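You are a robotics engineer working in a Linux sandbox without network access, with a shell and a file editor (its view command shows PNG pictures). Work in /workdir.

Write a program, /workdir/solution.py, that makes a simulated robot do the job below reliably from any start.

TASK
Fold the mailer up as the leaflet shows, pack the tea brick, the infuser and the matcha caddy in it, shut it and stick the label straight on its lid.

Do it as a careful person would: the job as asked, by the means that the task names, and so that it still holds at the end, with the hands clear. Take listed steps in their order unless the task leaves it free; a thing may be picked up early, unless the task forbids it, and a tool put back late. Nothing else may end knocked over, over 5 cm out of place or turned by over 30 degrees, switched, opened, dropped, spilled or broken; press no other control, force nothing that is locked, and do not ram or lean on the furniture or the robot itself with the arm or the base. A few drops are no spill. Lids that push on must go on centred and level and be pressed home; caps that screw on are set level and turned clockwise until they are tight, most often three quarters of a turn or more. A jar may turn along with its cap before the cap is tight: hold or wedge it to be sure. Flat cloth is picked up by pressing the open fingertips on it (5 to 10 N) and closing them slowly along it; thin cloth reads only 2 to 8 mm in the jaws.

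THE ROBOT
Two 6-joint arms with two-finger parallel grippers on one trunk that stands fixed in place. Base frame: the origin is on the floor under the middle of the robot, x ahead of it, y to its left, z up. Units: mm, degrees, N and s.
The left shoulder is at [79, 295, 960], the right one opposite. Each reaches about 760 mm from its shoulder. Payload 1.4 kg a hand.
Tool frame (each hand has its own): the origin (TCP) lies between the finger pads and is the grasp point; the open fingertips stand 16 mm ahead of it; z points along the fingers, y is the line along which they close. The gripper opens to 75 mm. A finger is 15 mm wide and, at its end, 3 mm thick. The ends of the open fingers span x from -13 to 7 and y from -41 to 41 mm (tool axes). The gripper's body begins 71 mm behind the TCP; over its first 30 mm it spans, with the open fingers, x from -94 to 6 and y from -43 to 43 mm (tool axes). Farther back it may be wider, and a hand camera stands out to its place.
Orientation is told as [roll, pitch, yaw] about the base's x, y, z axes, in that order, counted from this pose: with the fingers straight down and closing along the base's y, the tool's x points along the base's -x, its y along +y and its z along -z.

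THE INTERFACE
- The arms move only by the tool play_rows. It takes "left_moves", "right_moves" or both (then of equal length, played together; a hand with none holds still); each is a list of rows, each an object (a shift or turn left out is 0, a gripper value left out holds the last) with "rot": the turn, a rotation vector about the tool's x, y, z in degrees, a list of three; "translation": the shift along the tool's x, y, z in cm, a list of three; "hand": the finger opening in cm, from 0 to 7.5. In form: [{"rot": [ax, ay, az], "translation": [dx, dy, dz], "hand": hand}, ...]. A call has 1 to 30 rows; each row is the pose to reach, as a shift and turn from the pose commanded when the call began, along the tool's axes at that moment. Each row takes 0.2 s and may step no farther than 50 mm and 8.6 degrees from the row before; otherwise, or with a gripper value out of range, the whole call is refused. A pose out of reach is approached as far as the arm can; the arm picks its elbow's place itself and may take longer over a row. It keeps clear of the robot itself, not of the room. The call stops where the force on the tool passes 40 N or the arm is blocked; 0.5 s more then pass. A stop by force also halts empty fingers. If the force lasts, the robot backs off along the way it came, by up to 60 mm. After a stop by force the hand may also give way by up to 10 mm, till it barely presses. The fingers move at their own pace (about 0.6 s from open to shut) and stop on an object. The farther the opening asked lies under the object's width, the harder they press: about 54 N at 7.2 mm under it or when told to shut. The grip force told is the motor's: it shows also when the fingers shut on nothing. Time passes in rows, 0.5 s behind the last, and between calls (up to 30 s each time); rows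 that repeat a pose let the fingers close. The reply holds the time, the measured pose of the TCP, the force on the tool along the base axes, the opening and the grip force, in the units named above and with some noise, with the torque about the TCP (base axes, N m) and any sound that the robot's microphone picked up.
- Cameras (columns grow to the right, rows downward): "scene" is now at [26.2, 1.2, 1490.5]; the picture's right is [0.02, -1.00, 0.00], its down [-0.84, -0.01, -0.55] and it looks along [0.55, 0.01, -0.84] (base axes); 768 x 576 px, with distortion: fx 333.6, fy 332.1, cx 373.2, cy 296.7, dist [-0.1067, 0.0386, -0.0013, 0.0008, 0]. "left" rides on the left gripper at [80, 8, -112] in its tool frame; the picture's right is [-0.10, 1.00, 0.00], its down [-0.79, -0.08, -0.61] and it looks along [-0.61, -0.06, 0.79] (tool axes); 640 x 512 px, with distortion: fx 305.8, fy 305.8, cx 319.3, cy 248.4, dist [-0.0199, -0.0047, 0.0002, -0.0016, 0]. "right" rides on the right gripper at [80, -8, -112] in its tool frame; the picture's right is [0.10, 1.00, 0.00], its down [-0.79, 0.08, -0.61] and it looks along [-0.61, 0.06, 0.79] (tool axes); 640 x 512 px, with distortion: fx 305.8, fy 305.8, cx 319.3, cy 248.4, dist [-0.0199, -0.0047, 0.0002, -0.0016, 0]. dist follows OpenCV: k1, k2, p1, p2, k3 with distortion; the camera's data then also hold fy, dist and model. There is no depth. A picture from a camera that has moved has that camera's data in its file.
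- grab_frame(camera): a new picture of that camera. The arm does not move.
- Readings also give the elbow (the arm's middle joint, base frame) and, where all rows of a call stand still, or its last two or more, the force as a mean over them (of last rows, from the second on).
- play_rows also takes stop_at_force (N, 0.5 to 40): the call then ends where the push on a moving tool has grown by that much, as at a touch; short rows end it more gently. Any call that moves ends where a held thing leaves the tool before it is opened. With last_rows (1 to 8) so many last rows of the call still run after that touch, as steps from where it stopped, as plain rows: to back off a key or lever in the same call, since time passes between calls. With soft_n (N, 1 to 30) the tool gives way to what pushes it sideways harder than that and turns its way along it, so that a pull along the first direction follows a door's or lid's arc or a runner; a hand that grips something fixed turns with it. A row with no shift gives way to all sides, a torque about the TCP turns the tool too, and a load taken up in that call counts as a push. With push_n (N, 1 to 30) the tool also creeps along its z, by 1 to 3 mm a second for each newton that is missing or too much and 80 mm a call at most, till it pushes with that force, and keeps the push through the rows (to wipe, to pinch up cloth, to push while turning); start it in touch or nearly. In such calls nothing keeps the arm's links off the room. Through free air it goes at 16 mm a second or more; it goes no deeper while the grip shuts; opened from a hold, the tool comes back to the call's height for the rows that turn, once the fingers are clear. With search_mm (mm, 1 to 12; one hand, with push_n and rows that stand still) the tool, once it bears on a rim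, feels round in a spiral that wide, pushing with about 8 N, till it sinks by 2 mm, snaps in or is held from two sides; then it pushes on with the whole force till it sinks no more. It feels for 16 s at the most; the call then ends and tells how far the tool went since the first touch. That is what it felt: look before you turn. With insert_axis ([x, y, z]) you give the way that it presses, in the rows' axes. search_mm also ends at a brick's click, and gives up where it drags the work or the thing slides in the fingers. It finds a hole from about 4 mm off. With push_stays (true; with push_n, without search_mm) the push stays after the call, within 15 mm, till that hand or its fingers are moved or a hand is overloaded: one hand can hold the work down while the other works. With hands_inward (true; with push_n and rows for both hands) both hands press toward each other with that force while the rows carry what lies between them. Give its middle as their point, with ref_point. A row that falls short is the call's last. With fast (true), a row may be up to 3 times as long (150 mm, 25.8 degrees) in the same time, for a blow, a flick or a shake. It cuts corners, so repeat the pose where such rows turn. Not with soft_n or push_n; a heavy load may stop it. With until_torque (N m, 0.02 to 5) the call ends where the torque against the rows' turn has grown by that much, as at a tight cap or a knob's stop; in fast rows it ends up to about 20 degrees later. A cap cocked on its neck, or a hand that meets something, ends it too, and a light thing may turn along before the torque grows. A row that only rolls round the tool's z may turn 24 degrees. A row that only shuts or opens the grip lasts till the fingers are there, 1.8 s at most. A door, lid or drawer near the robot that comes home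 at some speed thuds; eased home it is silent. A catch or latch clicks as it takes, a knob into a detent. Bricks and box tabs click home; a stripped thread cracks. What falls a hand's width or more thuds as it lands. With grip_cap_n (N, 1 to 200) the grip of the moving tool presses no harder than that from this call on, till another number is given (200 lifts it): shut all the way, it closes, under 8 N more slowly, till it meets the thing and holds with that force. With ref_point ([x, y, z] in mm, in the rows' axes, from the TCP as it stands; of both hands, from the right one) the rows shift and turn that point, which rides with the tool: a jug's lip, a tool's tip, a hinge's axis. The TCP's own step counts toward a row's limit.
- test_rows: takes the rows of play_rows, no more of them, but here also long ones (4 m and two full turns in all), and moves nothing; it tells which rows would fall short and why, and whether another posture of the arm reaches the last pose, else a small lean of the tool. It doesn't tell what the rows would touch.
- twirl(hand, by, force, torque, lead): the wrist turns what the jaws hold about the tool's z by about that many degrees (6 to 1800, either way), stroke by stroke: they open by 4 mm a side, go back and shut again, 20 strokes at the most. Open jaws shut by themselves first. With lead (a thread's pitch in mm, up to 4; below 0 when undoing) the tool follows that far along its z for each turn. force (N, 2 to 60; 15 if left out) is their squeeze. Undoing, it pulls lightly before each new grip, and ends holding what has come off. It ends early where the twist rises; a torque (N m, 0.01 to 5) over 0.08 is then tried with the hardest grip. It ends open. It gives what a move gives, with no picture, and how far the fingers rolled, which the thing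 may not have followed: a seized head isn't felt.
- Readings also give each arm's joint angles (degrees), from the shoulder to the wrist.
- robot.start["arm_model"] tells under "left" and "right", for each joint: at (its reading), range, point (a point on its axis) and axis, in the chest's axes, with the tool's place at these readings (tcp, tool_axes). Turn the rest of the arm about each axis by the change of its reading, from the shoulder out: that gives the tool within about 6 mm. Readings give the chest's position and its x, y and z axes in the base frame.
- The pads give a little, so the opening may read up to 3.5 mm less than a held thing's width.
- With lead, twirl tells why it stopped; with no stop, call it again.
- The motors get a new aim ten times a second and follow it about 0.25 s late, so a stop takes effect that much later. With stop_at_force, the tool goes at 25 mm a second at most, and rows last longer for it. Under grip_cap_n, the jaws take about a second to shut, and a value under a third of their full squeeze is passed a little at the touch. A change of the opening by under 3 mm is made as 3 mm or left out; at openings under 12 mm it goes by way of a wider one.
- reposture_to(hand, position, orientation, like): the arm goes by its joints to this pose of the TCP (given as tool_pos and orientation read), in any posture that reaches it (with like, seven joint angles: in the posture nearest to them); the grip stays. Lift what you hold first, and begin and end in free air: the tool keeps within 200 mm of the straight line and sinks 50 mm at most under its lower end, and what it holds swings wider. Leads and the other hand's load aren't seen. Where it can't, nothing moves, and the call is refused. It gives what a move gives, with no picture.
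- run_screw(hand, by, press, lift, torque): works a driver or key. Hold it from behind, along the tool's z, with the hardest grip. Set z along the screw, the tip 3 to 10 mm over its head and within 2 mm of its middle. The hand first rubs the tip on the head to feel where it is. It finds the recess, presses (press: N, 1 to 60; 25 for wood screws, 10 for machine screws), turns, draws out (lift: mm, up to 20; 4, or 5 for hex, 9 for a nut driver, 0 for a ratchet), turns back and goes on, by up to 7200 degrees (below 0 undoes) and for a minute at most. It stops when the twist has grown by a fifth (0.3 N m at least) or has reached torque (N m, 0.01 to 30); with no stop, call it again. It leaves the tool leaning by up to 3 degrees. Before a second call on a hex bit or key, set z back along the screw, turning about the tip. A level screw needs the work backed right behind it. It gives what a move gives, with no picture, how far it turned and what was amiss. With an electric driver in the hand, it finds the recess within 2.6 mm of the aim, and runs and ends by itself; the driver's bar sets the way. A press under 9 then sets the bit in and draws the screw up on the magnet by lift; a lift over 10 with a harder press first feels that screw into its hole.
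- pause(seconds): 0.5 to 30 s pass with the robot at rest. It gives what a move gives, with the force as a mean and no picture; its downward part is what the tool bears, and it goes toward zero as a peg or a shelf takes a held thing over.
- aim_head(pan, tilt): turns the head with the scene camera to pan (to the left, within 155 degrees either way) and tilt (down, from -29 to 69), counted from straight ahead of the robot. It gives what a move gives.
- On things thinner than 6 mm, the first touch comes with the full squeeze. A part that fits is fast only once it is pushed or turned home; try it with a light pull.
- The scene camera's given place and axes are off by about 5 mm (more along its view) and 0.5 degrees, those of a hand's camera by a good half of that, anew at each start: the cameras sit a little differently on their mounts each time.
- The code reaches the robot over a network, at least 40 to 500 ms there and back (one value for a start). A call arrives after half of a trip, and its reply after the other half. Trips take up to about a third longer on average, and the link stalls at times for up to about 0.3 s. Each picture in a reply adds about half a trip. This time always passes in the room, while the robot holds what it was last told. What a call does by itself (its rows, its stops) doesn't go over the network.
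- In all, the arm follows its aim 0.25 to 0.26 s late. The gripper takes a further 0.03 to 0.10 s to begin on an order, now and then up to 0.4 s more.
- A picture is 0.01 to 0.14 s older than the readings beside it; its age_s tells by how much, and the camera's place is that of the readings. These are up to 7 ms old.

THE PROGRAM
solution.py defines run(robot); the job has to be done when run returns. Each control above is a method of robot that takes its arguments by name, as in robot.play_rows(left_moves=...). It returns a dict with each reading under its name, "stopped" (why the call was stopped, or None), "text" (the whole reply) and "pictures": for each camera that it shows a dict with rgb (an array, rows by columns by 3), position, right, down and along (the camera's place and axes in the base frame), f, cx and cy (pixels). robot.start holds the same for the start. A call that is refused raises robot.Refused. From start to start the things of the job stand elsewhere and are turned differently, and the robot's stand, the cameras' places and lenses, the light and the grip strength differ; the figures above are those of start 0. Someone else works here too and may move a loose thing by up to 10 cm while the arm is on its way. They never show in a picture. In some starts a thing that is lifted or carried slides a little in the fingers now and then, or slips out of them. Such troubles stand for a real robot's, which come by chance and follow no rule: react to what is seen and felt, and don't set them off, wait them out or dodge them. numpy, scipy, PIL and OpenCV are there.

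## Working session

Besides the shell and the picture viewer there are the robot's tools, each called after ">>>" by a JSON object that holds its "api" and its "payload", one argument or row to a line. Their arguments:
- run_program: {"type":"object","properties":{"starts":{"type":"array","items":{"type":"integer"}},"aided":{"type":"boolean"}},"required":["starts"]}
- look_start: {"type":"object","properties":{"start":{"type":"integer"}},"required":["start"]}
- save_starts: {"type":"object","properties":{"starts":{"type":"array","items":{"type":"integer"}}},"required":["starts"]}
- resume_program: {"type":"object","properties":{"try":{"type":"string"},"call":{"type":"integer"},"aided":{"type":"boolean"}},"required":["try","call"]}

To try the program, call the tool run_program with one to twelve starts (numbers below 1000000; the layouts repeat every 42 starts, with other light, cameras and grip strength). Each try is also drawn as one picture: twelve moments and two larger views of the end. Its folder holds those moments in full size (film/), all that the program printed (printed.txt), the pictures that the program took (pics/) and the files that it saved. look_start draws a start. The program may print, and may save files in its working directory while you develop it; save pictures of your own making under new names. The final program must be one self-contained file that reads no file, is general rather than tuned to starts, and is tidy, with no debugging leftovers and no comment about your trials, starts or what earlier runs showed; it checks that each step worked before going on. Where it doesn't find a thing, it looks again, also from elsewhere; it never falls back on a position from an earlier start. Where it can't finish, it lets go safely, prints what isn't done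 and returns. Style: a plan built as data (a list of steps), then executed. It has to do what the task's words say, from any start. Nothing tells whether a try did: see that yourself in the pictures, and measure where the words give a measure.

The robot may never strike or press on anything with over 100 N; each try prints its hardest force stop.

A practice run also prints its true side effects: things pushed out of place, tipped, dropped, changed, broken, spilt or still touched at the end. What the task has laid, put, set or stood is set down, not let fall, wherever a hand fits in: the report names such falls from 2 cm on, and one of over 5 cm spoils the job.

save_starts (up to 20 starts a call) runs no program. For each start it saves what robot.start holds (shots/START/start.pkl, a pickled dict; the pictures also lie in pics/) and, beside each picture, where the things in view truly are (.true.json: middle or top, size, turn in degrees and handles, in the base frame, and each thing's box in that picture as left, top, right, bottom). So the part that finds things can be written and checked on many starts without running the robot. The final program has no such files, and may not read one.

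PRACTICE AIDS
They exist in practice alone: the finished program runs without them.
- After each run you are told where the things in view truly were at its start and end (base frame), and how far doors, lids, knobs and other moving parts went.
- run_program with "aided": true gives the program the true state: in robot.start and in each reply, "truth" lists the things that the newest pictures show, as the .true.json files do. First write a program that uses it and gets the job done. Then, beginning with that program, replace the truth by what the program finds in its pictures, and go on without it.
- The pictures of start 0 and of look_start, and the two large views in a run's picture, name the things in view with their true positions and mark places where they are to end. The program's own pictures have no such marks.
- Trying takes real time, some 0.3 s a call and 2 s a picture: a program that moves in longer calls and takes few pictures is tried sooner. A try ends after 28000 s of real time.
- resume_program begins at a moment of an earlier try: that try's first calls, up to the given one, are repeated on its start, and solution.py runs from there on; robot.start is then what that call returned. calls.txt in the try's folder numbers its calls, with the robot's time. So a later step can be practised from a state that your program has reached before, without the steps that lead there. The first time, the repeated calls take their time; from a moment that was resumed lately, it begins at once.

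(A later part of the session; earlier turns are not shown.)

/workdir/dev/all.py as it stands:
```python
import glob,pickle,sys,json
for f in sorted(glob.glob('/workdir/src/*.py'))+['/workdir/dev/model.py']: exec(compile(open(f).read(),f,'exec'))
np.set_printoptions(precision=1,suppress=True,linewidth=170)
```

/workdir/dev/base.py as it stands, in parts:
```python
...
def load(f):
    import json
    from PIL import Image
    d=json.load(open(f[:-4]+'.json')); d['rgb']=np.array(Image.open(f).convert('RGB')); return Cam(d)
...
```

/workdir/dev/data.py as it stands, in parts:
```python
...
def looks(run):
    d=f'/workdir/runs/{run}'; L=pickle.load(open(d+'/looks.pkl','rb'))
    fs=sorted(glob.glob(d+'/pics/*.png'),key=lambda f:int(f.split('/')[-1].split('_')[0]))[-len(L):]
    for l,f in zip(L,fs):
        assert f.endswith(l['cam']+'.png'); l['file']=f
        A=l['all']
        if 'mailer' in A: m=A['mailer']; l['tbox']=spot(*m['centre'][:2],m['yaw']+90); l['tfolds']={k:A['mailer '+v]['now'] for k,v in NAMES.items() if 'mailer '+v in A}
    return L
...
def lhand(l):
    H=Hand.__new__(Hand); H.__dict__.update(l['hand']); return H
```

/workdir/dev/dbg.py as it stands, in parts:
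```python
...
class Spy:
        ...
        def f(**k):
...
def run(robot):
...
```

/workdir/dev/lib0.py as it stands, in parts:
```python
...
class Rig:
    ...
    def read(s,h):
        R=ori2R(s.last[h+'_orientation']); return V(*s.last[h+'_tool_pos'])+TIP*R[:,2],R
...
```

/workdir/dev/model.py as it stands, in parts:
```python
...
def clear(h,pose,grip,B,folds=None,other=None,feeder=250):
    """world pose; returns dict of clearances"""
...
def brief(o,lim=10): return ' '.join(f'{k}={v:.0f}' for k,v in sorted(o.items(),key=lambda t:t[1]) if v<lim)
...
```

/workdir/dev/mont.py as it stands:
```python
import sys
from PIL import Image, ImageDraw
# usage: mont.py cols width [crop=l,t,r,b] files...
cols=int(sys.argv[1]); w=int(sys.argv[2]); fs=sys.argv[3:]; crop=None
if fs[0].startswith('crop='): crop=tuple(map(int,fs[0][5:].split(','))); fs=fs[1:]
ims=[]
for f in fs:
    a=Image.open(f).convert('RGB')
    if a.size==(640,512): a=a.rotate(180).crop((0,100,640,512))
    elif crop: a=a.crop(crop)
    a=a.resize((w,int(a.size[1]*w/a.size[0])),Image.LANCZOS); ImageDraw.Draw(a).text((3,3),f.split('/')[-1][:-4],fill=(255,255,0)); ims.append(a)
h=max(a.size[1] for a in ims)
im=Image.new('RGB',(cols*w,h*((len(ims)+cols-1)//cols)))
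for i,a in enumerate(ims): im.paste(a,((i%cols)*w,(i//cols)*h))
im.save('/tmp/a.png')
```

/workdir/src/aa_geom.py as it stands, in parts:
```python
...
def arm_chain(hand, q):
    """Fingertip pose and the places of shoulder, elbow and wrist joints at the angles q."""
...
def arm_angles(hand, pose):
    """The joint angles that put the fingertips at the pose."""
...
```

```bash
cd /workdir && for s in 1 11 4 12 15; do echo "== $s"; grep -n -A14 "tuck_in$" runs/099_start$s/log.txt | head -16 | cut -c1-200; done; grep -B4 "tuck_in$" runs/099_start1/log.txt | head -5
```

```text
== 1
64:[290] t=600 tuck_in
65-     292 tuck_in l(10,197,127)d(0,-2,1)F(3,1,0)g74.8 r(66,-10,20)d(1,-3,-3)F(2,-2,14)g60.7 l=43 t=60 lw=95 rw=95 box(6,9,0)
66-     294 tuck_in l(-39,-33,135)d(-2,-1,-1)F(-2,0,3)g34.9 r(66,-11,20)d(1,-3,-3)F(2,-1,13)g60.7 l=44 t=63 lw=95 rw=95 box(8,8,1)
67-     296 tuck_in l(-31,-30,99)d(-6,2,-5)F(-4,-2,4)g35.0 r(66,-11,20)d(1,-3,-3)F(4,0,13)g60.7 l=57 t=98 lw=95 rw=95 box(10,10,-1)
68-     298 tuck_in l(-32,-28,88)d(-2,3,-1)F(-4,0,6)g35.0 r(66,-11,20)d(1,-3,-3)F(2,-1,13)g60.7 l=64 t=99 lw=95 rw=95 box(10,10,-1)
69-     300 tuck_in l(-32,-29,86)d(3,3,17)F(-10,5,17)g35.0 r(66,-11,20)d(2,-3,-3)F(3,-1,11)g60.7 l=64 t=101 lw=95 rw=95 box(10,10,-1)
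70-     302 tuck_in l(-33,-30,86)d(2,1,17)F(-7,8,14)g35.2 r(66,-11,20)d(2,-3,-3)F(3,-1,13)g60.7 l=64 t=101 lw=95 rw=95 box(10,9,-1)
71-     304 tuck_in l(-37,-31,71)d(-2,0,2)F(-1,0,4)g48.5 r(66,-11,20)d(1,-3,-3)F(3,0,13)g60.5 l=72 t=87 lw=95 rw=95 box(10,9,-1)
72-     306 tuck_in l(-57,-18,109)d(4,-2,5)F(3,-4,-1)g48.3 r(66,-11,20)d(1,-3,-3)F(2,-1,14)g60.7 l=52 t=62 lw=95 rw=95 box(10,11,-1)
73-     308 tuck_in l(-57,-18,109)d(3,-2,5)F(3,-1,0)g48.3 r(85,-127,113)d(-2,2,-1)F(0,1,-1)g61.5 l=52 t=62 lw=95 rw=95 box(10,10,-2)
74-  312 sight (90,86,91) (431,75,-22) d(-7,-9,-1) l=45/43 t=59 lw=98/94 rw=91/95 lo=90 ro=91/90 
75:[312] t=625 tuck_in
76-     314 tuck_in l(-82,128,127)d(1,1,1)F(-4,-2,-1)g75.0 r(67,-13,20)d(2,-5,-4)F(2,1,12)g60.7 l=43 lw=94 rw=95 box(7,9,1)
77-     316 tuck_in l(-38,-31,138)d(-2,1,-1)F(-1,0,2)g35.0 r(67,-13,19)d(2,-5,-4)F(3,0,14)g60.7 l=43 t=63 lw=94 rw=95 box(7,9,1)
78-     318 tuck_in l(-33,-28,97)d(-7,3,-7)F(-4,0,3)g35.4 r(67,-13,19)d(2,-5,-4)F(2,-1,14)g60.7 l=60 t=91 lw=94 rw=95 box(12,9,0)
79-     320 tuck_in l(-34,-28,85)d(-5,3,-4)F(-2,1,6)g35.4 r(67,-13,19)d(2,-5,-4)F(2,0,12)g60.7 l=67 t=92 lw=94 rw=95 box(12,9,0)
== 11
67:[296] t=625 tuck_in
68-     298 tuck_in l(4,198,128)d(-1,0,1)F(4,0,-1)g74.9 r(67,-11,19)d(3,-3,-4)F(4,-1,15)g60.5 l=43 t=59 lw=95 rw=94 box(4,7,0)
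69-     300 tuck_in l(-41,-32,136)d(-4,0,-2)F(-2,0,2)g34.9 r(67,-11,19)d(3,-3,-4)F(5,0,14)g60.5 l=44 t=62 lw=95 rw=94 box(4,7,0)
70-     302 tuck_in l(-31,-29,99)d(-6,2,-5)F(-4,0,4)g35.3 r(67,-11,19)d(3,-3,-4)F(4,0,13)g60.5 l=58 t=95 lw=95 rw=94 box(10,9,-1)
71-     304 tuck_in l(-31,-28,88)d(-2,3,0)F(-4,0,5)g35.3 r(67,-11,19)d(3,-3,-4)F(4,0,14)g60.5 l=64 t=97 lw=95 rw=94 box(10,9,-1)
72-     306 tuck_in l(-31,-29,87)d(4,3,18)F(-8,5,17)g35.3 r(68,-11,19)d(3,-3,-4)F(5,-1,13)g60.5 l=64 t=99 lw=95 rw=94 box(10,9,-1)
73-     308 tuck_in l(-32,-30,87)d(3,2,17)F(-7,5,15)g35.3 r(67,-11,19)d(3,-3,-4)F(4,-1,13)g60.5 l=64 t=99 lw=95 rw=94 box(10,9,-1)
74-     310 tuck_in l(-38,-30,69)d(-3,1,0)F(-1,-1,4)g48.2 r(67,-11,19)d(3,-3,-4)F(3,0,12)g60.5 l=74 t=83 lw=95 rw=94 box(10,9,-1)
75-     312 tuck_in l(-58,-17,109)d(2,0,5)F(3,-3,-2)g48.2 r(67,-11,19)d(3,-3,-4)F(3,-1,14)g60.8 l=50 t=61 lw=95 rw=94 box(10,10,-2)
76-     314 tuck_in l(-59,-17,109)d(1,-1,5)F(3,-3,-1)g48.2 r(87,-129,112)d(0,0,-1)F(-5,1,-2)g61.6 l=50 t=62 lw=95 rw=94 box(10,8,-5)
77-  318 sight (86,92,97) (431,70,-21) d(-4,-7,1) l=46/43 t=58 lw=100/95 rw=90/94 lo=90 ro=92/90 
78:[318] t=653 tuck_in
79-     320 tuck_in l(-89,132,126)d(-4,0,0)F(-2,-3,0)g74.9 r(67,-11,19)d(2,-4,-4)F(-1,0,13)g60.5 l=43 lw=95 rw=94 box(4,7,-1)
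80-     322 tuck_in l(-40,-31,137)d(-3,1,-3)F(-2,-1,3)g34.9 r(67,-11,19)d(2,-3,-4)F(0,0,14)g60.5 l=44 t=63 lw=95 rw=94 box(5,7,-1)
81-     324 tuck_in l(-45,-28,86)d(-19,3,-18)F(-5,0,2)g35.3 r(67,-11,19)d(2,-3,-4)F(1,-2,14)g60.8 l=67 t=76 lw=95 rw=94 box(10,7,-2)
82-     326 tuck_in l(-35,-29,84)d(-5,3,-5)F(-3,0,5)g35.3 r(67,-11,19)d(2,-3,-4)F(-1,-1,15)g60.5 l=68 t=93 lw=95 rw=94 box(10,7,-2)
== 4
68:[305] t=660 tuck_in
69-     307 tuck_in l(-7,200,126)d(-1,0,0)F(3,0,-1)g74.9 r(65,-11,22)d(1,-3,-2)F(1,-1,15)g60.8 l=44 t=60 lw=95 rw=95 box(-4,0,-1)
70-     309 tuck_in l(-41,-31,136)d(-3,0,-3)F(-1,0,3)g35.0 r(65,-11,21)d(1,-3,-2)F(1,-1,14)g60.8 l=44 t=63 lw=95 rw=95 box(-4,0,0)
71-     311 tuck_in l(-32,-29,96)d(-7,3,-8)F(-3,-1,5)g35.3 r(65,-11,21)d(1,-3,-2)F(0,-1,15)g60.8 l=59 t=98 lw=95 rw=95 box(-1,0,-1)
72-     313 tuck_in l(-32,-28,88)d(-3,3,0)F(-3,0,8)g35.3 r(65,-11,21)d(1,-4,-2)F(1,-1,14)g60.8 l=64 t=99 lw=95 rw=95 box(-1,0,-1)
73-     315 tuck_in l(-32,-29,87)d(3,3,17)F(-13,5,19)g35.0 r(66,-11,21)d(1,-4,-2)F(3,-1,14)g60.8 l=64 t=100 lw=95 rw=95 box(-1,0,-1)
74-     317 tuck_in l(-34,-30,86)d(1,1,17)F(-9,6,16)g35.3 r(66,-11,21)d(1,-4,-2)F(2,-1,15)g60.8 l=64 t=101 lw=95 rw=95 box(-1,0,-1)
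75-     319 tuck_in l(-38,-31,68)d(-3,0,-1)F(-2,-3,4)g49.0 r(65,-11,21)d(1,-4,-2)F(1,0,14)g60.8 l=75 t=86 lw=95 rw=95 box(-1,0,-1)
76-     321 tuck_in l(-57,-18,108)d(3,-2,4)F(1,-3,-1)g49.0 r(65,-11,21)d(1,-3,-2)F(1,-2,15)g60.8 l=53 t=62 lw=95 rw=95 box(-1,1,-2)
77-     323 tuck_in l(-58,-18,108)d(3,-2,4)F(2,-3,-1)g49.0 r(86,-130,111)d(-1,-1,-2)F(1,2,-2)g61.6 l=53 t=61 lw=95 rw=95 box(-1,1,-2)
78-  327 sight (84,92,95) (435,74,-21) d(4,1,0) l=47/44 t=59 lw=100/95 rw=92/94 lo=90 ro=92/90 
79:[327] t=687 tuck_in
80-     329 tuck_in l(-84,125,125)d(0,1,-2)F(-2,-2,0)g74.9 r(66,-11,21)d(1,-4,-2)F(-2,-6,17)g60.8 l=44 lw=95 rw=94 box(-4,-1,0)
81-     331 tuck_in l(-41,-32,135)d(-3,0,-3)F(1,0,2)g35.0 r(66,-11,21)d(1,-4,-2)F(-2,-4,16)g60.8 l=45 t=63 lw=95 rw=94 box(-3,-1,0)
82-     333 tuck_in l(-41,-27,86)d(-15,4,-18)F(-3,0,3)g35.0 r(66,-11,21)d(2,-4,-2)F(-1,-4,15)g60.8 l=68 t=80 lw=95 rw=94 box(1,-1,-1)
83-     335 tuck_in l(-37,-27,81)d(-7,4,-8)F(-3,2,6)g35.3 r(66,-11,21)d(2,-4,-2)F(-1,-4,16)g60.8 l=70 t=89 lw=95 rw=94 box(1,-1,-1)
== 12
74:[321] t=635 tuck_in
75-     323 tuck_in l(4,199,125)d(0,0,-1)F(2,0,0)g75.1 r(64,-10,20)d(0,-3,-4)F(-1,-1,15)g60.7 l=43 t=60 lw=95 rw=93 box(-1,-6,0)
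76-     325 tuck_in l(-40,-31,136)d(-3,1,-2)F(-2,0,3)g35.1 r(64,-10,20)d(0,-3,-3)F(2,0,15)g60.7 l=44 t=65 lw=95 rw=93 box(-1,-6,0)
77-     327 tuck_in l(-30,-30,98)d(-5,1,-6)F(-4,-2,4)g35.1 r(64,-10,20)d(0,-3,-3)F(3,1,14)g60.7 l=57 t=104 lw=95 rw=93 box(0,-5,-1)
78-     329 tuck_in l(-32,-29,86)d(-2,2,-3)F(-3,-1,4)g35.1 r(64,-10,20)d(0,-3,-3)F(3,-1,14)g60.7 l=65 t=105 lw=95 rw=93 box(0,-5,-1)
79-     331 tuck_in l(-34,-30,69)d(1,2,0)F(-3,1,5)g35.5 r(64,-10,20)d(0,-3,-3)F(2,0,15)g60.7 l=76 t=102 lw=95 rw=93 box(0,-5,-1)
80-     333 tuck_in l(-36,-30,69)d(0,1,0)F(-3,3,4)g35.5 r(64,-10,20)d(0,-3,-3)F(2,-1,14)g60.7 l=76 t=102 lw=95 rw=93 box(0,-5,-1)
81-     335 tuck_in l(-32,-30,73)d(3,2,3)F(-2,2,4)g47.4 r(64,-10,20)d(0,-3,-3)F(3,0,14)g60.7 l=76 t=102 lw=95 rw=93 box(0,-5,-1)
82-     337 tuck_in l(-58,-18,106)d(2,-2,1)F(2,-2,-2)g47.4 r(64,-10,20)d(0,-3,-3)F(2,0,14)g60.7 l=76 t=99 lw=95 rw=93 box(0,-5,-1)
83-     339 tuck_in l(-59,-18,106)d(2,-1,1)F(3,-2,-1)g47.4 r(85,-130,110)d(-1,-1,-3)F(0,1,-3)g61.4 l=76 t=99 lw=95 rw=93 box(0,-5,-1)
84-  343 sight (100,99,96) (401,28,0) d(1,6,0) l=78/76 t=100 lw=98/95 rw=93 ro=90 lo=90 
85-[343] t=659 press_lid
86-  350 sight (100,85,95) (401,28,0) d(1,6,0) l=98/92 t=90/88 lw=98/95 rw=93 ro=89 lo=91 
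87-[350] t=673 stick_label
88-  352 seek label 0.92 d(-2,1,0) at(-12,-322,75,4,0)
== 15
65:[295] t=630 tuck_in
66-     297 tuck_in l(2,200,126)d(0,0,0)F(3,-1,0)g75.0 r(65,-11,20)d(0,-4,-3)F(-1,-3,16)g60.7 l=43 t=60 lw=96 rw=95 box(-4,-1,0)
67-     299 tuck_in l(-40,-31,134)d(-2,0,-1)F(-2,1,3)g35.0 r(65,-11,20)d(0,-4,-3)F(0,0,15)g60.7 l=45 t=64 lw=96 rw=95 box(-2,-1,0)
68-     301 tuck_in l(-32,-29,95)d(-6,3,-9)F(-4,-1,4)g35.2 r(65,-11,20)d(0,-4,-3)F(0,0,15)g60.7 l=60 t=99 lw=96 rw=95 box(0,0,-1)
69-     303 tuck_in l(-31,-28,88)d(-1,4,-1)F(-5,2,8)g35.0 r(65,-11,20)d(0,-4,-3)F(1,-1,14)g60.7 l=64 t=101 lw=96 rw=95 box(0,0,-1)
70-     305 tuck_in l(-32,-28,70)d(3,4,0)F(-4,2,6)g35.2 r(65,-11,20)d(0,-4,-3)F(1,-1,16)g60.7 l=76 t=104 lw=96 rw=95 box(0,0,-1)
71-     307 tuck_in l(-33,-29,69)d(2,2,0)F(-1,0,4)g35.2 r(65,-11,20)d(0,-4,-3)F(0,-1,15)g60.7 l=76 t=104 lw=96 rw=95 box(0,0,-1)
72-     309 tuck_in l(-29,-31,73)d(6,1,3)F(-1,1,3)g48.1 r(65,-11,20)d(0,-4,-3)F(0,-1,16)g60.7 l=76 t=102 lw=96 rw=95 box(0,-2,-1)
73-     311 tuck_in l(-57,-16,106)d(3,1,2)F(3,-3,-2)g48.2 r(65,-11,20)d(0,-4,-3)F(0,-2,15)g60.7 l=75 t=99 lw=96 rw=95 box(0,-2,-1)
74-     313 tuck_in l(-58,-15,105)d(2,2,0)F(2,-2,-1)g48.2 r(86,-129,111)d(-1,0,-2)F(0,1,-3)g61.4 l=75 t=99 lw=96 rw=95 box(0,-2,-1)
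75-  317 sight (97,90,91) (401,25,-1) d(3,2,0) l=76 t=100 lw=99/96 rw=93/95 lo=90 ro=90 
76-[317] t=657 press_lid
77-  324 sight (98,84,90) (401,26,-1) d(3,2,0) l=90 t=100/88 lw=99/96 rw=93/95 lo=91 ro=89 
78-[324] t=672 stick_label
79-  326 seek label 0.86 d(-1,1,0) at(16,-268,75,-19,0)
  271 sight (62,99) (392,24,0) d(-7,-9,0) l=-12 lw=96 rw=85/95 lo=89? ro=92/90 t=-1? 
  281 sight (69,90,86) (391,26,0) d(-7,-8,0) l=-12 t=61? lw=97/95 rw=95 lo=90 ro=90 
[281] t=570 wings_in
  290 sight (94,81,70) (392,25,0) d(-6,-9,0) l=47/43 t=61? lw=97/95 rw=95 lo=90 ro=91 
[290] t=600 tuck_in
```

```bash
cd /workdir && sed -n 1,30p src/bc_things.py; cat src/i_label.py; cat dev/sub.py; cat dev/l dev/s 2>/dev/null; ls dev
```

```text
# ---------------------------------------------------------------- seeing the other things

TRAY_FLOOR, FEEDER_TOP = 746.0, 815.0


def block(length, width, height):
    return np.array([(a * length / 2, b * width / 2, z) for a in (-1, 1) for b in (-1, 1) for z in (0, height)])


def drum(width, height):
    return np.array([(cos(a) * width / 2, sin(a) * width / 2, z) for a in range(0, 360, 15) for z in (0, height)])


def disc(width):
    return cv2.getStructuringElement(cv2.MORPH_ELLIPSE, (2 * int(width / 2) + 1,) * 2)


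def closed(image, width):
    return cv2.morphologyEx(np.float32(image), cv2.MORPH_CLOSE, disc(width))


def filled(mask, width):
    """Joins the parts of a mask that lie near each other, and fills each group's hull."""
    mask = np.uint8(closed(mask, width))
    for contour in cv2.findContours(mask, cv2.RETR_EXTERNAL, cv2.CHAIN_APPROX_SIMPLE)[0]:
        cv2.fillConvexPoly(mask, cv2.convexHull(contour), 1)
    return mask



# ---------------------------------------------------------------- the label

LID_TOP = 56.0
LABEL_SPOT = vec(1.5, -20, LID_TOP)


def pinch(tilt, slant, roll=0):
    """Axes of the right hand with one finger above the other, pointing along x and down by the tilt."""
    return turn(Y * tilt) @ turn(Z * slant) @ np.column_stack([-Y, -Z, X]) @ turn(Z * roll)


def take_label(job):
    """Lifts the label's free end with the lower finger, pinches it and peels it off. Returns its slant in the fingers."""
    def under(way, x, z, opening):
        return At(label @ frame((x - 43, 0, z), pinch(*way)) @ frame((2, -opening / 2, 13)), opening)

    def merit(way):
        room = job.hands["right"].room(under(way, 0, -5, 44), under(way, 32, 105, 0))
        return min(room, 12) - np.abs(vec(*way) - (45, 0, 0)).sum() / 15

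    label = job.find("right", "label")
    way = max(itertools.product((40, 45, 50, 55, 60), (-15, -10, -5, 0, 5, 10), (0, 10, 20, 30)), key=merit)
    job.rig.move({"right": [At(grip=44)]})
    job.rig.swing("right", under(way, -22, 45, 44).pose)
    job.rig.move({"right": [under(way, -15, 15, 44), under(way, -5, -5, 44), under(way, 0, -3, 44)]}, speed=50)
    job.rig.move({"right": [under(way, 2, 20, 44)]}, speed=30)
    job.rig.move({"right": [under(way, 2, 20, opening) for opening in (36, 28, 20, 13, 0)] + [At(rows=2)]})
    job.taken["right"] = under(way, 0, 3, 0).pose
    job.rig.move({"right": [under(way, 12, 55, 0), under(way, 32, 105, 0)]}, speed=40)
    require(job.hands["right"].opening > 0.1, "the label is not in the fingers")
    return way[1]


def stick_label(job):
    def lay(tilt, angle, up=0, back=0):
        tip = LABEL_SPOT + vec(43 - back - 74 * cos(angle), slant / 2, up + 74 * sin(angle))
        return At(job.box @ frame(tip, pinch(tilt, slant)) @ frame(-X))

    def dab(u, force):
        point, axes = LABEL_SPOT + u * X, lean(10, 45, 0)
        return [to(point + 14 * Z, axes, push=0), to(point, axes, speed=30), At(push=-force * Z, rows=3)]

    slant = take_label(job)
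    job.sight(["left"])
    job.rig.move({"right": [lay(50, 54, 50), lay(50, 54, 8)]})
    job.rig.move({"right": [lay(50, 54, -1), lay(45, 35), lay(40, 12)]}, speed=30)
    del job.taken["right"]
    job.move("left", [to((30, 60, 130), lean(10, 45, 0), grip=0), *dab(29, 4)])
    job.rig.move({"right": [At(grip=14)]})
    job.rig.move({"right": [lay(40, 10, 0, 30)]}, speed=30)
    job.rig.move({"right": [lay(45, 10, 40, 50), At(frame(-120 * Y) @ lay(60, 10, 70, 30).pose)]})
    job.move("left", [At(push=0), *dab(29, 0)[:1], *dab(0, 6), At(push=0), *dab(0, 0)[:1], *dab(-29, 6), At(push=0), to((-20, 30, 120), lean(10, 45, 0))])


def is_labelled(job):
    job.inspect()
    place, score = seek_thing(job.rig.look("scene"), "label", job.box @ frame(LABEL_SPOT), 60)
    return score > 0.5 and (np.abs(gap(place, job.box @ frame(LABEL_SPOT))) < (12, 25, 1, 1, 1, 6)).all()
def sub(f,*pairs):
    import glob
    f=glob.glob(f'/workdir/src/{f}*')[0] if '/' not in f else '/workdir/'+f; s=open(f).read()
    for a,b in zip(pairs[::2],pairs[1::2]):
        assert s.count(a)==1,(s.count(a),a); s=s.replace(a,b)
    open(f,'w').write(s)
def func(f,text):
    """replaces the function or method that text defines"""
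    import glob,re
    f=glob.glob(f'/workdir/src/{f}*')[0]; s=open(f).read(); text=text.strip('\n'); ind,name=re.match(r'( *)def (\w+)',text).groups()
    m=re.search(rf'^{ind}def {name}\(.*\n(?:(?:{ind} .*)?\n)*',s,re.M); old=m.group(0); tail=len(old)-len(old.rstrip('\n'))
    open(f,'w').write(s[:m.start()]+text+'\n'*tail+s[m.end():])
#!/bin/sh
cd /workdir; n=$(ls runs | tail -1 | cut -d_ -f1); for d in runs/${n}_*; do echo "== $d"; cat $d/log.txt | tail -${1:-200}; done
#!/bin/sh
# short view of the last run: step names, troubles
cd /workdir; n=${1:-$(ls runs | tail -1 | cut -d_ -f1)}; for d in runs/${n}_*; do echo "== $d"; awk '/^\[/{printf "%s%s ", $1, $3} /^(Trouble|STOP|Traceback|[A-Za-z]*Error)/{print ""; sub(/Trouble trying to [^:]*:/,"  !"); print substr($0,1,110)}' $d/log.txt; echo; done
all.py
base.py
c1.py
cal.py
calfit.pkl
cam.py
data.py
dbg.py
dbg_old.py
dry.py
e.py
fake.py
fit.py
kin.py
l
label_073.py
lay.py
lib0.py
mk.sh
model.py
mont.py
opt.py
room.py
rooms.pkl
rooms.py
s
s1.py
sub.py
t1.py
t10.py
t11.py
t12.py
t13.py
t14.py
t15.py
t16.py
t17.py
t18.py
t19.py
t2.py
t20.py
t21.py
t22.py
t23.py
t24.py
t25.py
t26.py
t27.py
t28.py
t29.py
t3.py
t30.py
t31.py
t32.py
t4.py
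t5.py
t6.py
t7.py
t8.py
t9.py
v1.py
v2.py
v3.py
v4.py
v5.py
```

```bash
cd /workdir && sed -n '/\] t=.* pack tea/,$p' runs/099_start6/log.txt | cut -c1-200 | head -50; awk '$1>=188 && $1<=222' runs/099_start6/trace.txt | cut -c1-160
```

```text
[188] t=384 pack tea brick
  190 seek tea brick 0.95 d(0,0,0) at(41,400,15,0,0)
  195 sight (64,99) (400,44,0) d(7,3,0) l=-13 lw=8? lo=91? ro=90 
  203 sight (62,99,99) (400,43,0) d(7,2,0) l=-13 lw=8 lo=91 ro=90 
  204 seek tea brick 0.81 d(7,-1,0) at(2,-45,12,0,0)
[204] t=410 pack infuser
  206 seek infuser 0.65 d(-3,0,0) at(124,398,17,-4,0)
  211 sight (62,99) (400,44,0) d(7,3,0) l=-13 lw=9? lo=91? ro=90 
   NOTE 213 ['the left forearm leant on something, up to 5 N']
TROUBLE 213 [('pack', 'require(gap(arm.pose, arm.goal)[2] < 10, f"the {name} does n')]
     216 after l(4,-6,29)d(23,-5,18)F(2,2,8)g42.6 r(2,-199,125)d(1,-1,-1)F(-1,-1,0)g74.8 l=-16 box(-6,-3,0)
Trouble trying to pack the infuser: the infuser does not go down to the floor
  227 sight (61,98,99) (400,43,0) d(6,2,0) l=-13 lw=8/6 lo=91 ro=90 
  228 seek infuser -0.06 d(-72,-464,0) at(121,398,17,-4,0)
[228] t=446 pack infuser
  230 seek infuser 0.70 d(-3,0,0) at(121,398,17,-4,0)
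  235 sight (62,99) (400,45,0) d(6,4,0) l=-13 lw=9? lo=91? ro=90 
   NOTE 237 ['the left forearm leant on something, up to 5 N']
TROUBLE 237 [('pack', 'require(gap(arm.pose, arm.goal)[2] < 10, f"the {name} does n')]
     240 after l(-1,-7,27)d(18,-7,16)F(4,1,8)g42.9 r(0,-199,124)d(-1,0,-2)F(-1,-1,1)g74.8 l=-16 box(-6,-5,0)
Trouble trying to pack the infuser: the infuser does not go down to the floor
  251 sight (62,98,99) (400,43,0) d(6,3,0) l=-13/-14 lw=8/6 lo=91 ro=89 
  252 seek infuser 0.08 d(-81,-328,0) at(122,401,17,-4,0)
[252] t=481 pack infuser
  254 seek infuser 0.69 d(-5,0,0) at(122,401,17,-4,0)
  259 sight (61,99) (401,44,0) d(7,4,0) l=-13 lw=9? lo=90? ro=90 
   NOTE 261 ['the left forearm leant on something, up to 6 N']
TROUBLE 261 [('pack', 'require(gap(arm.pose, arm.goal)[2] < 10, f"the {name} does n')]
     264 after l(3,-7,28)d(22,-6,17)F(0,3,8)g42.6 r(0,-199,125)d(-1,-1,-2)F(-3,-1,0)g74.8 l=-16 box(-7,-4,0)
Trouble trying to pack the infuser: the infuser does not go down to the floor
  275 sight (61,98,98) (400,43,0) d(6,3,0) l=-12/-14 lw=8/6 lo=90 ro=90 
  276 seek infuser 0.09 d(-82,-330,0) at(121,402,17,-4,0)
STOP 276 given up
189 pack>find l(42,395,105)d(0,-2,-1)F(-3,-1,-1)g74
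191 pack l(41,401,13)d(0,-1,-1)F(0,0,2)g74
192 pack l(39,401,12)d(-1,-1,-2)F(0,-1,2)g45
193 pack l(41,402,50)d(1,0,1)F(0,1,-2)g45
196 pack l(0,-31,77)d(-2,-1,-2)F(-4,5,1)g45
197 pack l(3,-47,13)d(1,4,1)F(-2,2,2)g45
198 pack l(4,-49,14)d(2,2,2)F(0,1,2)g52
199 pack l(-19,46,115)d(-1,-3,3)F(2,-3,-2)g52
200 carry_out>guarded>is_packed>inspect l(-2,196,125)d(-2,-2,-2)F(-5,-2,-1)g75 r(1,-198,124)d(0,0,-2)F(-1,1,0)g75
205 pack>find l(120,393,105)d(-2,-1,-1)F(-5,-2,-1)g75
207 pack l(122,397,14)d(0,-2,0)F(1,0,1)g75
208 pack l(122,398,14)d(0,-1,0)F(2,-1,2)g43
209 pack l(121,399,50)d(-1,0,0)F(0,0,-3)g43
212 pack l(-11,11,79)d(-1,1,-2)F(-6,3,0)g43
213 pack l(4,-6,29)d(23,-5,18)F(2,2,8)g43
217 carry_out>guarded>withdraw l(4,-7,29)d(23,-6,18)F(0,3,9)g43 r(2,-199,125)d(1,-1,-1)F(-1,0,-1)g75
218 carry_out>guarded>withdraw l(119,397,14)d(-1,-1,0)F(1,-2,3)g43
219 carry_out>guarded>withdraw l(118,397,13)d(-2,-1,0)F(-1,-1,2)g56
220 carry_out>guarded>withdraw r(2,-199,125)d(1,-1,-1)F(0,0,0)g75
221 carry_out>guarded>withdraw l(111,427,129)d(1,-1,-1)F(-1,0,-3)g56
222 carry_out>guarded>withdraw r(-10,-229,167)d(-1,0,1)F(-3,1,-2)g75
```

```bash
cd /workdir && ls runs/099_start6/pics | grep -E "^21[3-6]" ; python3 dev/mont.py 3 600 runs/099_start6/pics/21[4-6]*.png; cat runs/099_start6/printed.txt | tail -20 | cut -c1-300; cat dev/model.py | head -60
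```

```text
215_scene.json
215_scene.png
216_left.json
216_left.png
from scipy.spatial import ConvexHull
import itertools
def boxpts(x,y,z): return np.array(list(itertools.product(x,y,z)),float)
def cyl(c,ax,r,l0,l1,n=12):
    ax=unit(ax); a=unit(np.cross(ax,(0.3,0.5,0.81))); b=np.cross(ax,a); t=np.arange(n)*360/n
    ring=r*(np.outer(cos(t),a)+np.outer(sin(t),b)); return np.vstack([c+ring+l*ax for l in (l0,l1)])
FING=np.vstack([boxpts((-2,6),(0,2.5),(0,)),boxpts((-13,7),(0,4),(-10,)),boxpts((-76,3),(0,22),(-70,))])
def hand_parts(h,grip):
    s=SIDE[h]
    return dict(fa=FING+(0,grip/2,0),fb=(FING+(0,grip/2,0))*(1,-1,1),
      slide=boxpts((-86,3),(-max(grip/2+22,40),max(grip/2+22,40)),(-72,-84)),body=boxpts((-92,4),(-43,43),(-87,-110)),
      motor=cyl(vec(-44,0,0),Z,31,-110,-212),cam=boxpts((66,96),(8*s-14,8*s+14),(-122,-154)),stalk=np.vstack([boxpts((80,),(8*s-5,8*s+5),(-135,-145)),boxpts((-20,),(-5,5),(-135,-145))]))
def _samples(poly):
    poly=np.array(poly,float); e=along_edges([poly],4)[0]; lo,hi=poly.min(0),poly.max(0)
    G=np.stack(np.meshgrid(np.arange(lo[0]+3,hi[0],7),np.arange(lo[1]+3,hi[1],7)),-1).reshape(-1,2)
    G=G[[cv2.pointPolygonTest(np.float32(poly),tuple(map(float,g)),False)>0 for g in G]]
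    P=np.vstack([poly,e,G]); return np.c_[P,np.full(len(P),1.4)]
PSAMP={k:_samples(v[3]) for k,v in PANELS.items()}
import functools
@functools.lru_cache(None)
def hulls(h,grip):
    out={}
    for k,v in hand_parts(h,grip).items():
        c=ConvexHull(v); E=np.unique(np.round(c.equations,4),axis=0)
        pts=np.vstack([v]+[v[a]+np.outer((0.25,.5,.75),v[b]-v[a]) for s in c.simplices for a,b in ((s[0],s[1]),(s[1],s[2]),(s[0],s[2])) if np.linalg.norm(v[a]-v[b])>35])
        out[k]=(E,np.unique(np.round(pts,1),axis=0))
    return out
def to_hand(h,grip,pose,pts):
    L=carry(inverse(pose),pts); return {k:(L@E[:,:3].T+E[:,3]).max(1).min() for k,(E,_) in hulls(h,round(grip)).items()}
def arm_spheres(h,pose):
    q=arm_angles(h,pose); _,(sh,el,cu,wr,mo)=arm_chain(h,q)
    S=[(cu,48),(wr,33),(wr+0.8*(mo-wr),38),((cu+wr)/2+0.5*(mo-wr),35)]+[(cu+t*(el-cu),38) for t in (.2,.4,.6,.8,1)]
    return np.array([s[0] for s in S]),np.array([s[1] for s in S])
def box_sd(P,lo,hi):
    d=np.maximum(vec(*lo)-P,P-vec(*hi)); return np.linalg.norm(np.maximum(d,0),axis=1)+np.minimum(d.max(1),0)
def clear(h,pose,grip,B,folds=None,other=None,feeder=250):
    """world pose; returns dict of clearances"""
    H=hulls(h,round(grip)); body=carry(pose,np.vstack([p for k,(E,p) in H.items() if k[0]!='f'])); C,r=arm_spheres(h,pose); o={}
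    q=arm_angles(h,pose); m=np.minimum(q-JOINT_LOW,JOINT_HIGH-q); o['J%d'%(m.argmin()+1)]=m.min()
    o['table']=min(body[:,2].min(),(C[:,2]-r).min())-TABLE
    P=np.vstack([body,C[:4]]); R=np.r_[np.zeros(len(body)),r[:4]]
    o['plate']=(box_sd(P,(-200,-400,800),(165,400,862))-R).min()-9
    y=B[1,3]; o['feeder']=(box_sd(P,(260,y-feeder-170,700),(620,y-feeder,817))-R).min()
    o['tray']=(box_sd(P,(220,y+245,700),(660,y+520,770))-R).min()
    if folds is not None:
        for k in PANELS:
            W=carry(B@panel_pose(k,folds),PSAMP[k]); d=to_hand(h,grip,pose,W); d['wrist']=(np.linalg.norm(W[:,None]-C,axis=2)-r).min(); p=min(d,key=d.get); o[k+'/'+p]=d[p]-1.4
    if other is not None:
        op,og=other; oh=OTHER[h]; C2,r2=arm_spheres(oh,op)
        d=[(np.linalg.norm(C[:,None]-C2,axis=2)-r[:,None]-r2).min()]
        for (a,ag,ap),(b,bg,bp,c,rr) in (((h,grip,pose),(oh,og,op,C2,r2)),((oh,og,op),(h,grip,pose,C,r))):
            A=carry(ap,np.vstack([p for E,p in hulls(a,round(ag)).values()]))
            d.append(min(to_hand(b,bg,bp,A).values())); d.append((np.linalg.norm(A[:,None]-c,axis=2)-rr).min())
        o['arm']=min(d)
    return o
def brief(o,lim=10): return ' '.join(f'{k}={v:.0f}' for k,v in sorted(o.items(),key=lambda t:t[1]) if v<lim)
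def world(h,B,pose):
    M=MIRRORS[h]
    return B@M@pose@M
def worst(h,pose,grip,boxes,folds=None,skip=(),feeder=260,other=None):
```

View /tmp/a.png

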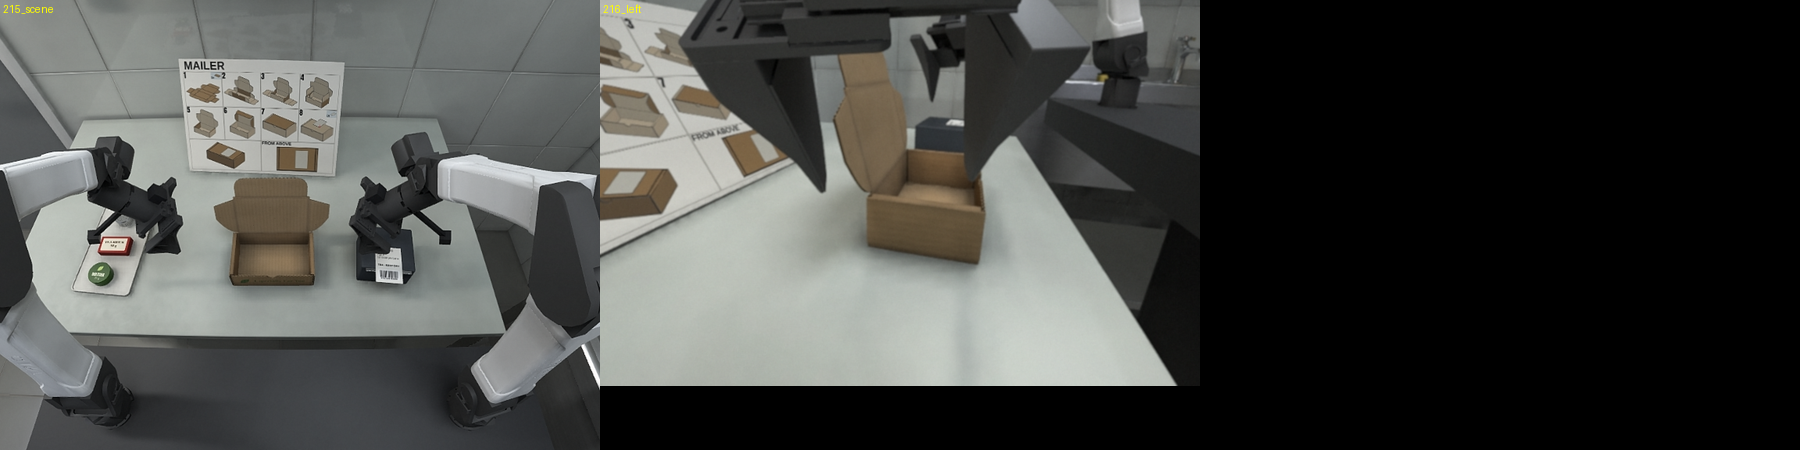

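```bash
cd /workdir && cat dev/data.py | head -40; cat dev/dry.py
```

```text
exec(open('/workdir/dev/all.py').read())
import os,time
from PIL import Image
NAMES={'front':'front wall','back':'back wall','lid':'lid','tuck':'tuck flap',**{f'{s} {a}':f'{s} {b}' for s in HANDS for a,b in (('front ear','front ear'),('back ear','back ear'),('outer','outer wall'),('top','wall top'),('inner','inner wall'),('wing','lid wing'))}}
def spot(x,y,yaw): return frame((x,y,TABLE),turn(Z*yaw))
def pic(f):
    d=json.load(open(f[:-4]+'.json')); d['rgb']=np.array(Image.open(f).convert('RGB')); p=Picture(d); p.file=f; p.cam=f[:-4].split('_')[-1]; return p
def groups(run):
    """yields (call, pictures, box, folds, hands) at each saved state"""
    d=f'/workdir/runs/{run}'; calls={int(l.split()[0]):l.split()[3] for l in open(d+'/calls.txt') if l[0].isdigit()}
    fs=sorted(glob.glob(d+'/pics/*.png'),key=lambda f:int(f.split('/')[-1].split('_')[0])); G=[n for n,c in calls.items() if c=='grab_frame']
    M=dict(zip(G[::-1],fs[::-1]))
    for n in sorted(M):
        if not os.path.exists(f'{d}/state_{n}.pkl'): continue
        S=pickle.load(open(f'{d}/state_{n}.pkl','rb')); A=S['all']; P={}; k=n; H={}
        for h in HANDS: H[h]=Hand.__new__(Hand); H[h].__dict__.update(S['hands'][h])
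        while k in M:
            p=pic(M[k]); k-=1
            if p.cam in H: p.pose=H[p.cam].camera
            P.setdefault(p.cam,p)
        m=A['mailer']
        if m['tilt']<2: yield n,P,spot(*m['centre'][:2],m['yaw']+90),{k:A['mailer '+v]['now'] for k,v in NAMES.items() if 'mailer '+v in A},H
def draw(p,cam,box,folds,name,zoom=1):
    v=p.placed(cam); im=cv2.resize(p.rgb,None,fx=zoom,fy=zoom,interpolation=cv2.INTER_CUBIC)
    for px,c in ((p.outline[0],(0,255,0)),(silhouette(v,panel_poses(box,folds))[1],(255,0,0))):
        px=np.round((px[p.shows(px,1)]+.5)*zoom-.5).astype(int); im[px[:,1],px[:,0]]=c
    Image.fromarray(im).save(name)
def looks(run):
    d=f'/workdir/runs/{run}'; L=pickle.load(open(d+'/looks.pkl','rb'))
    fs=sorted(glob.glob(d+'/pics/*.png'),key=lambda f:int(f.split('/')[-1].split('_')[0]))[-len(L):]
    for l,f in zip(L,fs):
        assert f.endswith(l['cam']+'.png'); l['file']=f
        A=l['all']
        if 'mailer' in A: m=A['mailer']; l['tbox']=spot(*m['centre'][:2],m['yaw']+90); l['tfolds']={k:A['mailer '+v]['now'] for k,v in NAMES.items() if 'mailer '+v in A}
    return L
def lpic(l):
    p=pic(l['file']); p.rgb/=l['tint']; p.pose=l['pose']; return p
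def lhand(l):
    H=Hand.__new__(Hand); H.__dict__.update(l['hand']); return H
# dry run on a perfect robot: python3 dev/dry.py first last [layouts]
exec(open('/workdir/dev/data.py').read())
import traceback
from multiprocessing import Pool
ROOMS=pickle.load(open('/workdir/dev/rooms.pkl','rb')); ERROR_MEAN[:]=0
class Fake:
    class Refused(Exception): pass
    def __init__(s):
        s.p={h:frame((270,480*SIDE[h],940),FINGERS_DOWN) for h in HANDS}; s.g={h:75. for h in HANDS}; s.start=s.reply()
    def reply(s):
        r=dict(text='click',stopped=None,t=0)
        for h in HANDS:
            r[h+'_tool_pos']=(s.p[h]@frame(-TIP*Z))[:3,3]; r[h+'_orientation']=Rotation.from_matrix(s.p[h][:3,:3]@FINGERS_DOWN).as_euler('xyz',degrees=True)
            r[h+'_opening']=max(s.g[h],2.); r[h+'_ft_force']=(0,0,20)
        return r
W={}; ROWS=[0]
def note(k,v): W[k]=min(W.get(k,999),v)
def fake_play(g,rows,options):
    f=g.robot; n=len(next(iter(rows.values()))); ROWS[0]+=n+4
    st=[x for x in traceback.extract_stack() if '/src/' in x.filename and x.name not in('move','braced','steer','bear')]; w=f'{st[-1].name}:{st[-1].lineno}'
    F=R['T']['label feeder']; FI=inverse(frame(F['centre'],turn(Z*F['yaw']))); fs=vec(*F['size'])/2
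    for i in range(n):
        for h,some in rows.items(): f.p[h],f.g[h]=some[i].pose,some[i].grip
        if i%3 and i<n-1: continue
        for h,some in rows.items():
            p=f.p[h]; q=arm_angles(h,p); m=np.minimum(q-JOINT_LOW,JOINT_HIGH-q); note((w,h[0],f'J{m.argmin()+1}'),m.min()+3)
            Lv=arm_levers(h,q); s=np.degrees(Lv.T@some[i].push/JOINT_STIFFNESS)
            if np.linalg.norm(some[i].push)>8: note((w,h[0],'stretch'),(q[2]-ELBOW_CRANK)-40)
            note((w,h[0],f'strain{np.abs(s).argmax()+1}'),18-np.abs(s).max())
            H=hulls(h,round(f.g[h])); body=carry(p,np.vstack([x for k,(E,x) in H.items() if k[0]!='f'])); C,r=arm_spheres(h,p)
            P=np.vstack([body,C[:4]]); r4=np.r_[np.zeros(len(body)),r[:4]]
            note((w,h[0],'table'),(P[:,2]-r4).min()-TABLE); note((w,h[0],'plate'),(box_sd(P,(-200,-400,800),(165,400,862))-r4).min()-9)
            note((w,h[0],'feeder'),(box_sd(carry(FI,P),-fs,fs)-r4).min())
            if STEP<13:
                for k in GOODS:
                    if k in R['T']: c=R['T'][k]['centre']; note((w,h[0],'goods'),(box_sd(P,(c[0]-30,c[1]-30,700),(c[0]+30,c[1]+30,770))-r4).min())
    g.take(f.reply())
    for h,some in rows.items():
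        H=g.hands[h]; H.aim=H.angles; H.grip=some[-1].grip; H.push=some[-1].push; H.command=f.p[h]
    return n,False
Rig.play=fake_play; Rig.swing=lambda g,h,pose:fake_play(g,{h:[At(pose,g.hands[h].grip,0)]},{})
Hand.goal=Hand.pose=property(lambda s:J.rig.robot.p[s.name])
def fake_sight(j,*a): j.folds={**j.folds,**j.expected}; j.expected={}
Job.sight=fake_sight; require=lambda *a:None; Rig.look=lambda g,c:None
seek_mailer=lambda p,box,folds:(box@nudge(OFF),1); seek_thing=lambda p,name,*a:(J.places[name],1)
OFF=np.zeros(6)
def layout(k):
    global J,R,STEP
    R=ROOMS[k]; J=Job(Rig(Fake())); T=R['T']; m=T['mailer']; J.box=on_table(*m['centre'][:2],m['yaw']+90); J.room=R['room']; out={}
    for n in THINGS:
        t=T.get(n) or T['label feeder' if n=='label' else 'order tray']; J.places[n]=frame((*t['centre'][:2],HAUNTS[n][2]),turn(Z*((t.get('yaw',0)+90*(n=='label' or n not in T)+90)%180-90)))
    for STEP,(title,action,check,*args) in enumerate(PLAN[:B]):
        W.clear(); ROWS[0]=0; action(J,*args); fake_sight(J)
        if action is prise_front: J.box=J.box@nudge((12,0,0,0,0,-2))
        if STEP>=A: out[STEP]=(ROWS[0],dict(W))
    return out
def nop(*a): pass
PLAN=[(t,nop if a in(survey,calibrate) else a,*r) for t,a,*r in PLAN]
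if __name__=='__main__':
    A,B=map(int,sys.argv[1:3]); ks=[int(k) for k in sys.argv[3:]] or list(ROOMS)
    res=Pool(8).map(layout,ks)
    for s in range(A,B):
        agg={}
        for k,o in zip(ks,res):
            for key,v in o[s][1].items():
                if v<8: agg.setdefault(key,[]).append((round(v),k))
        print(s,PLAN[s][1].__name__,f'{res[0][s][0]/5:.0f}s')
        for key,l in agg.items(): print('    ',*key,' '.join(f"{(18-v if key[2].startswith('strain') else v+40 if key[2]=='stretch' else v-3 if key[2][0]=='J' else v)}@{k}" for v,k in sorted(l)[:6]),f'+{len(l)-6}'*(len(l)>6))
```

```bash
cd /workdir && cat > dev/p.py <<'E'
# p.py run cols width [crop=..] call...   -> /tmp/a.png
import sys,pickle,glob,subprocess
run,cols,w,*r=sys.argv[1:]; d=f'/workdir/runs/{run}'; L=pickle.load(open(d+'/looks.pkl','rb'))
fs=sorted(glob.glob(d+'/pics/*.png'),key=lambda f:int(f.split('/')[-1].split('_')[0]))[-len(L):]; M={l['n']:f for l,f in zip(L,fs)}
subprocess.run(['python3','/workdir/dev/mont.py',cols,w]+[x if '=' in x else M[int(x)] for x in r])
E
python3 dev/p.py 099_start6 3 620 214 215 216
cat > dev/t33.py <<'E'
exec(open('/workdir/dev/data.py').read())
L=looks('099_start6')
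for l in L:
    if l['n']==215:
        H=lhand(l); print(H.angles.round(), H.aim.round())
        for p in (H.pose,H.goal):
            print(brief(clear('left',p,43,l['box'],l['folds']),30)); print(np.round(arm_chain('left',arm_angles('left',p))[1]))
        print({k:(v.get('centre'),v.get('size')) for k,v in l['all'].items() if not k.startswith('mailer ')})
E
python3 dev/t33.py
```

```text
[-33.  39.  99.  29. -25.  55.] [-34.  41. 100.  31. -25.  55.]
tuck/wrist=3 lid/slide=11 back/fa=14 base/fa=18 left wing/body=24 right wing/slide=25 front/fb=26
[[  77.  290.  960.]
 [ 221.  201. 1163.]
 [ 400.   92. 1023.]
 [ 414.   83.  951.]
 [ 464.   53.  964.]]
base/fa=3 front/fb=4 tuck/wrist=8 lid/wrist=16 back/slide=24 right wing/fa=27 left wing/body=30
[[  77.  289.  960.]
 [ 225.  195. 1157.]
 [ 395.   86. 1006.]
 [ 404.   81.  933.]
 [ 454.   49.  942.]]
{'mailer': ([394.0, 41.0, 741.0], [186.0, 111.0, 3.0]), 'tea brick': ([395.0, -4.0, 752.0], [76.0, 46.0, 19.0]), 'infuser': ([399.0, 36.0, 773.0], [44.0, 44.0, 23.0]), 'matcha caddy': ([355.0, 456.0, 757.0], [55.0, 55.0, 22.0]), 'label': ([355.0, -217.0, 815.0], [58.0, 86.0, 0.0]), 'order tray': ([439.0, 445.0, 744.0], [150.0, 260.0, 9.0]), 'label feeder': ([395.0, -220.0, 777.0], [120.0, 118.0, 75.0]), 'sponge': ([-100.0, -718.0, 911.0], None)}
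```

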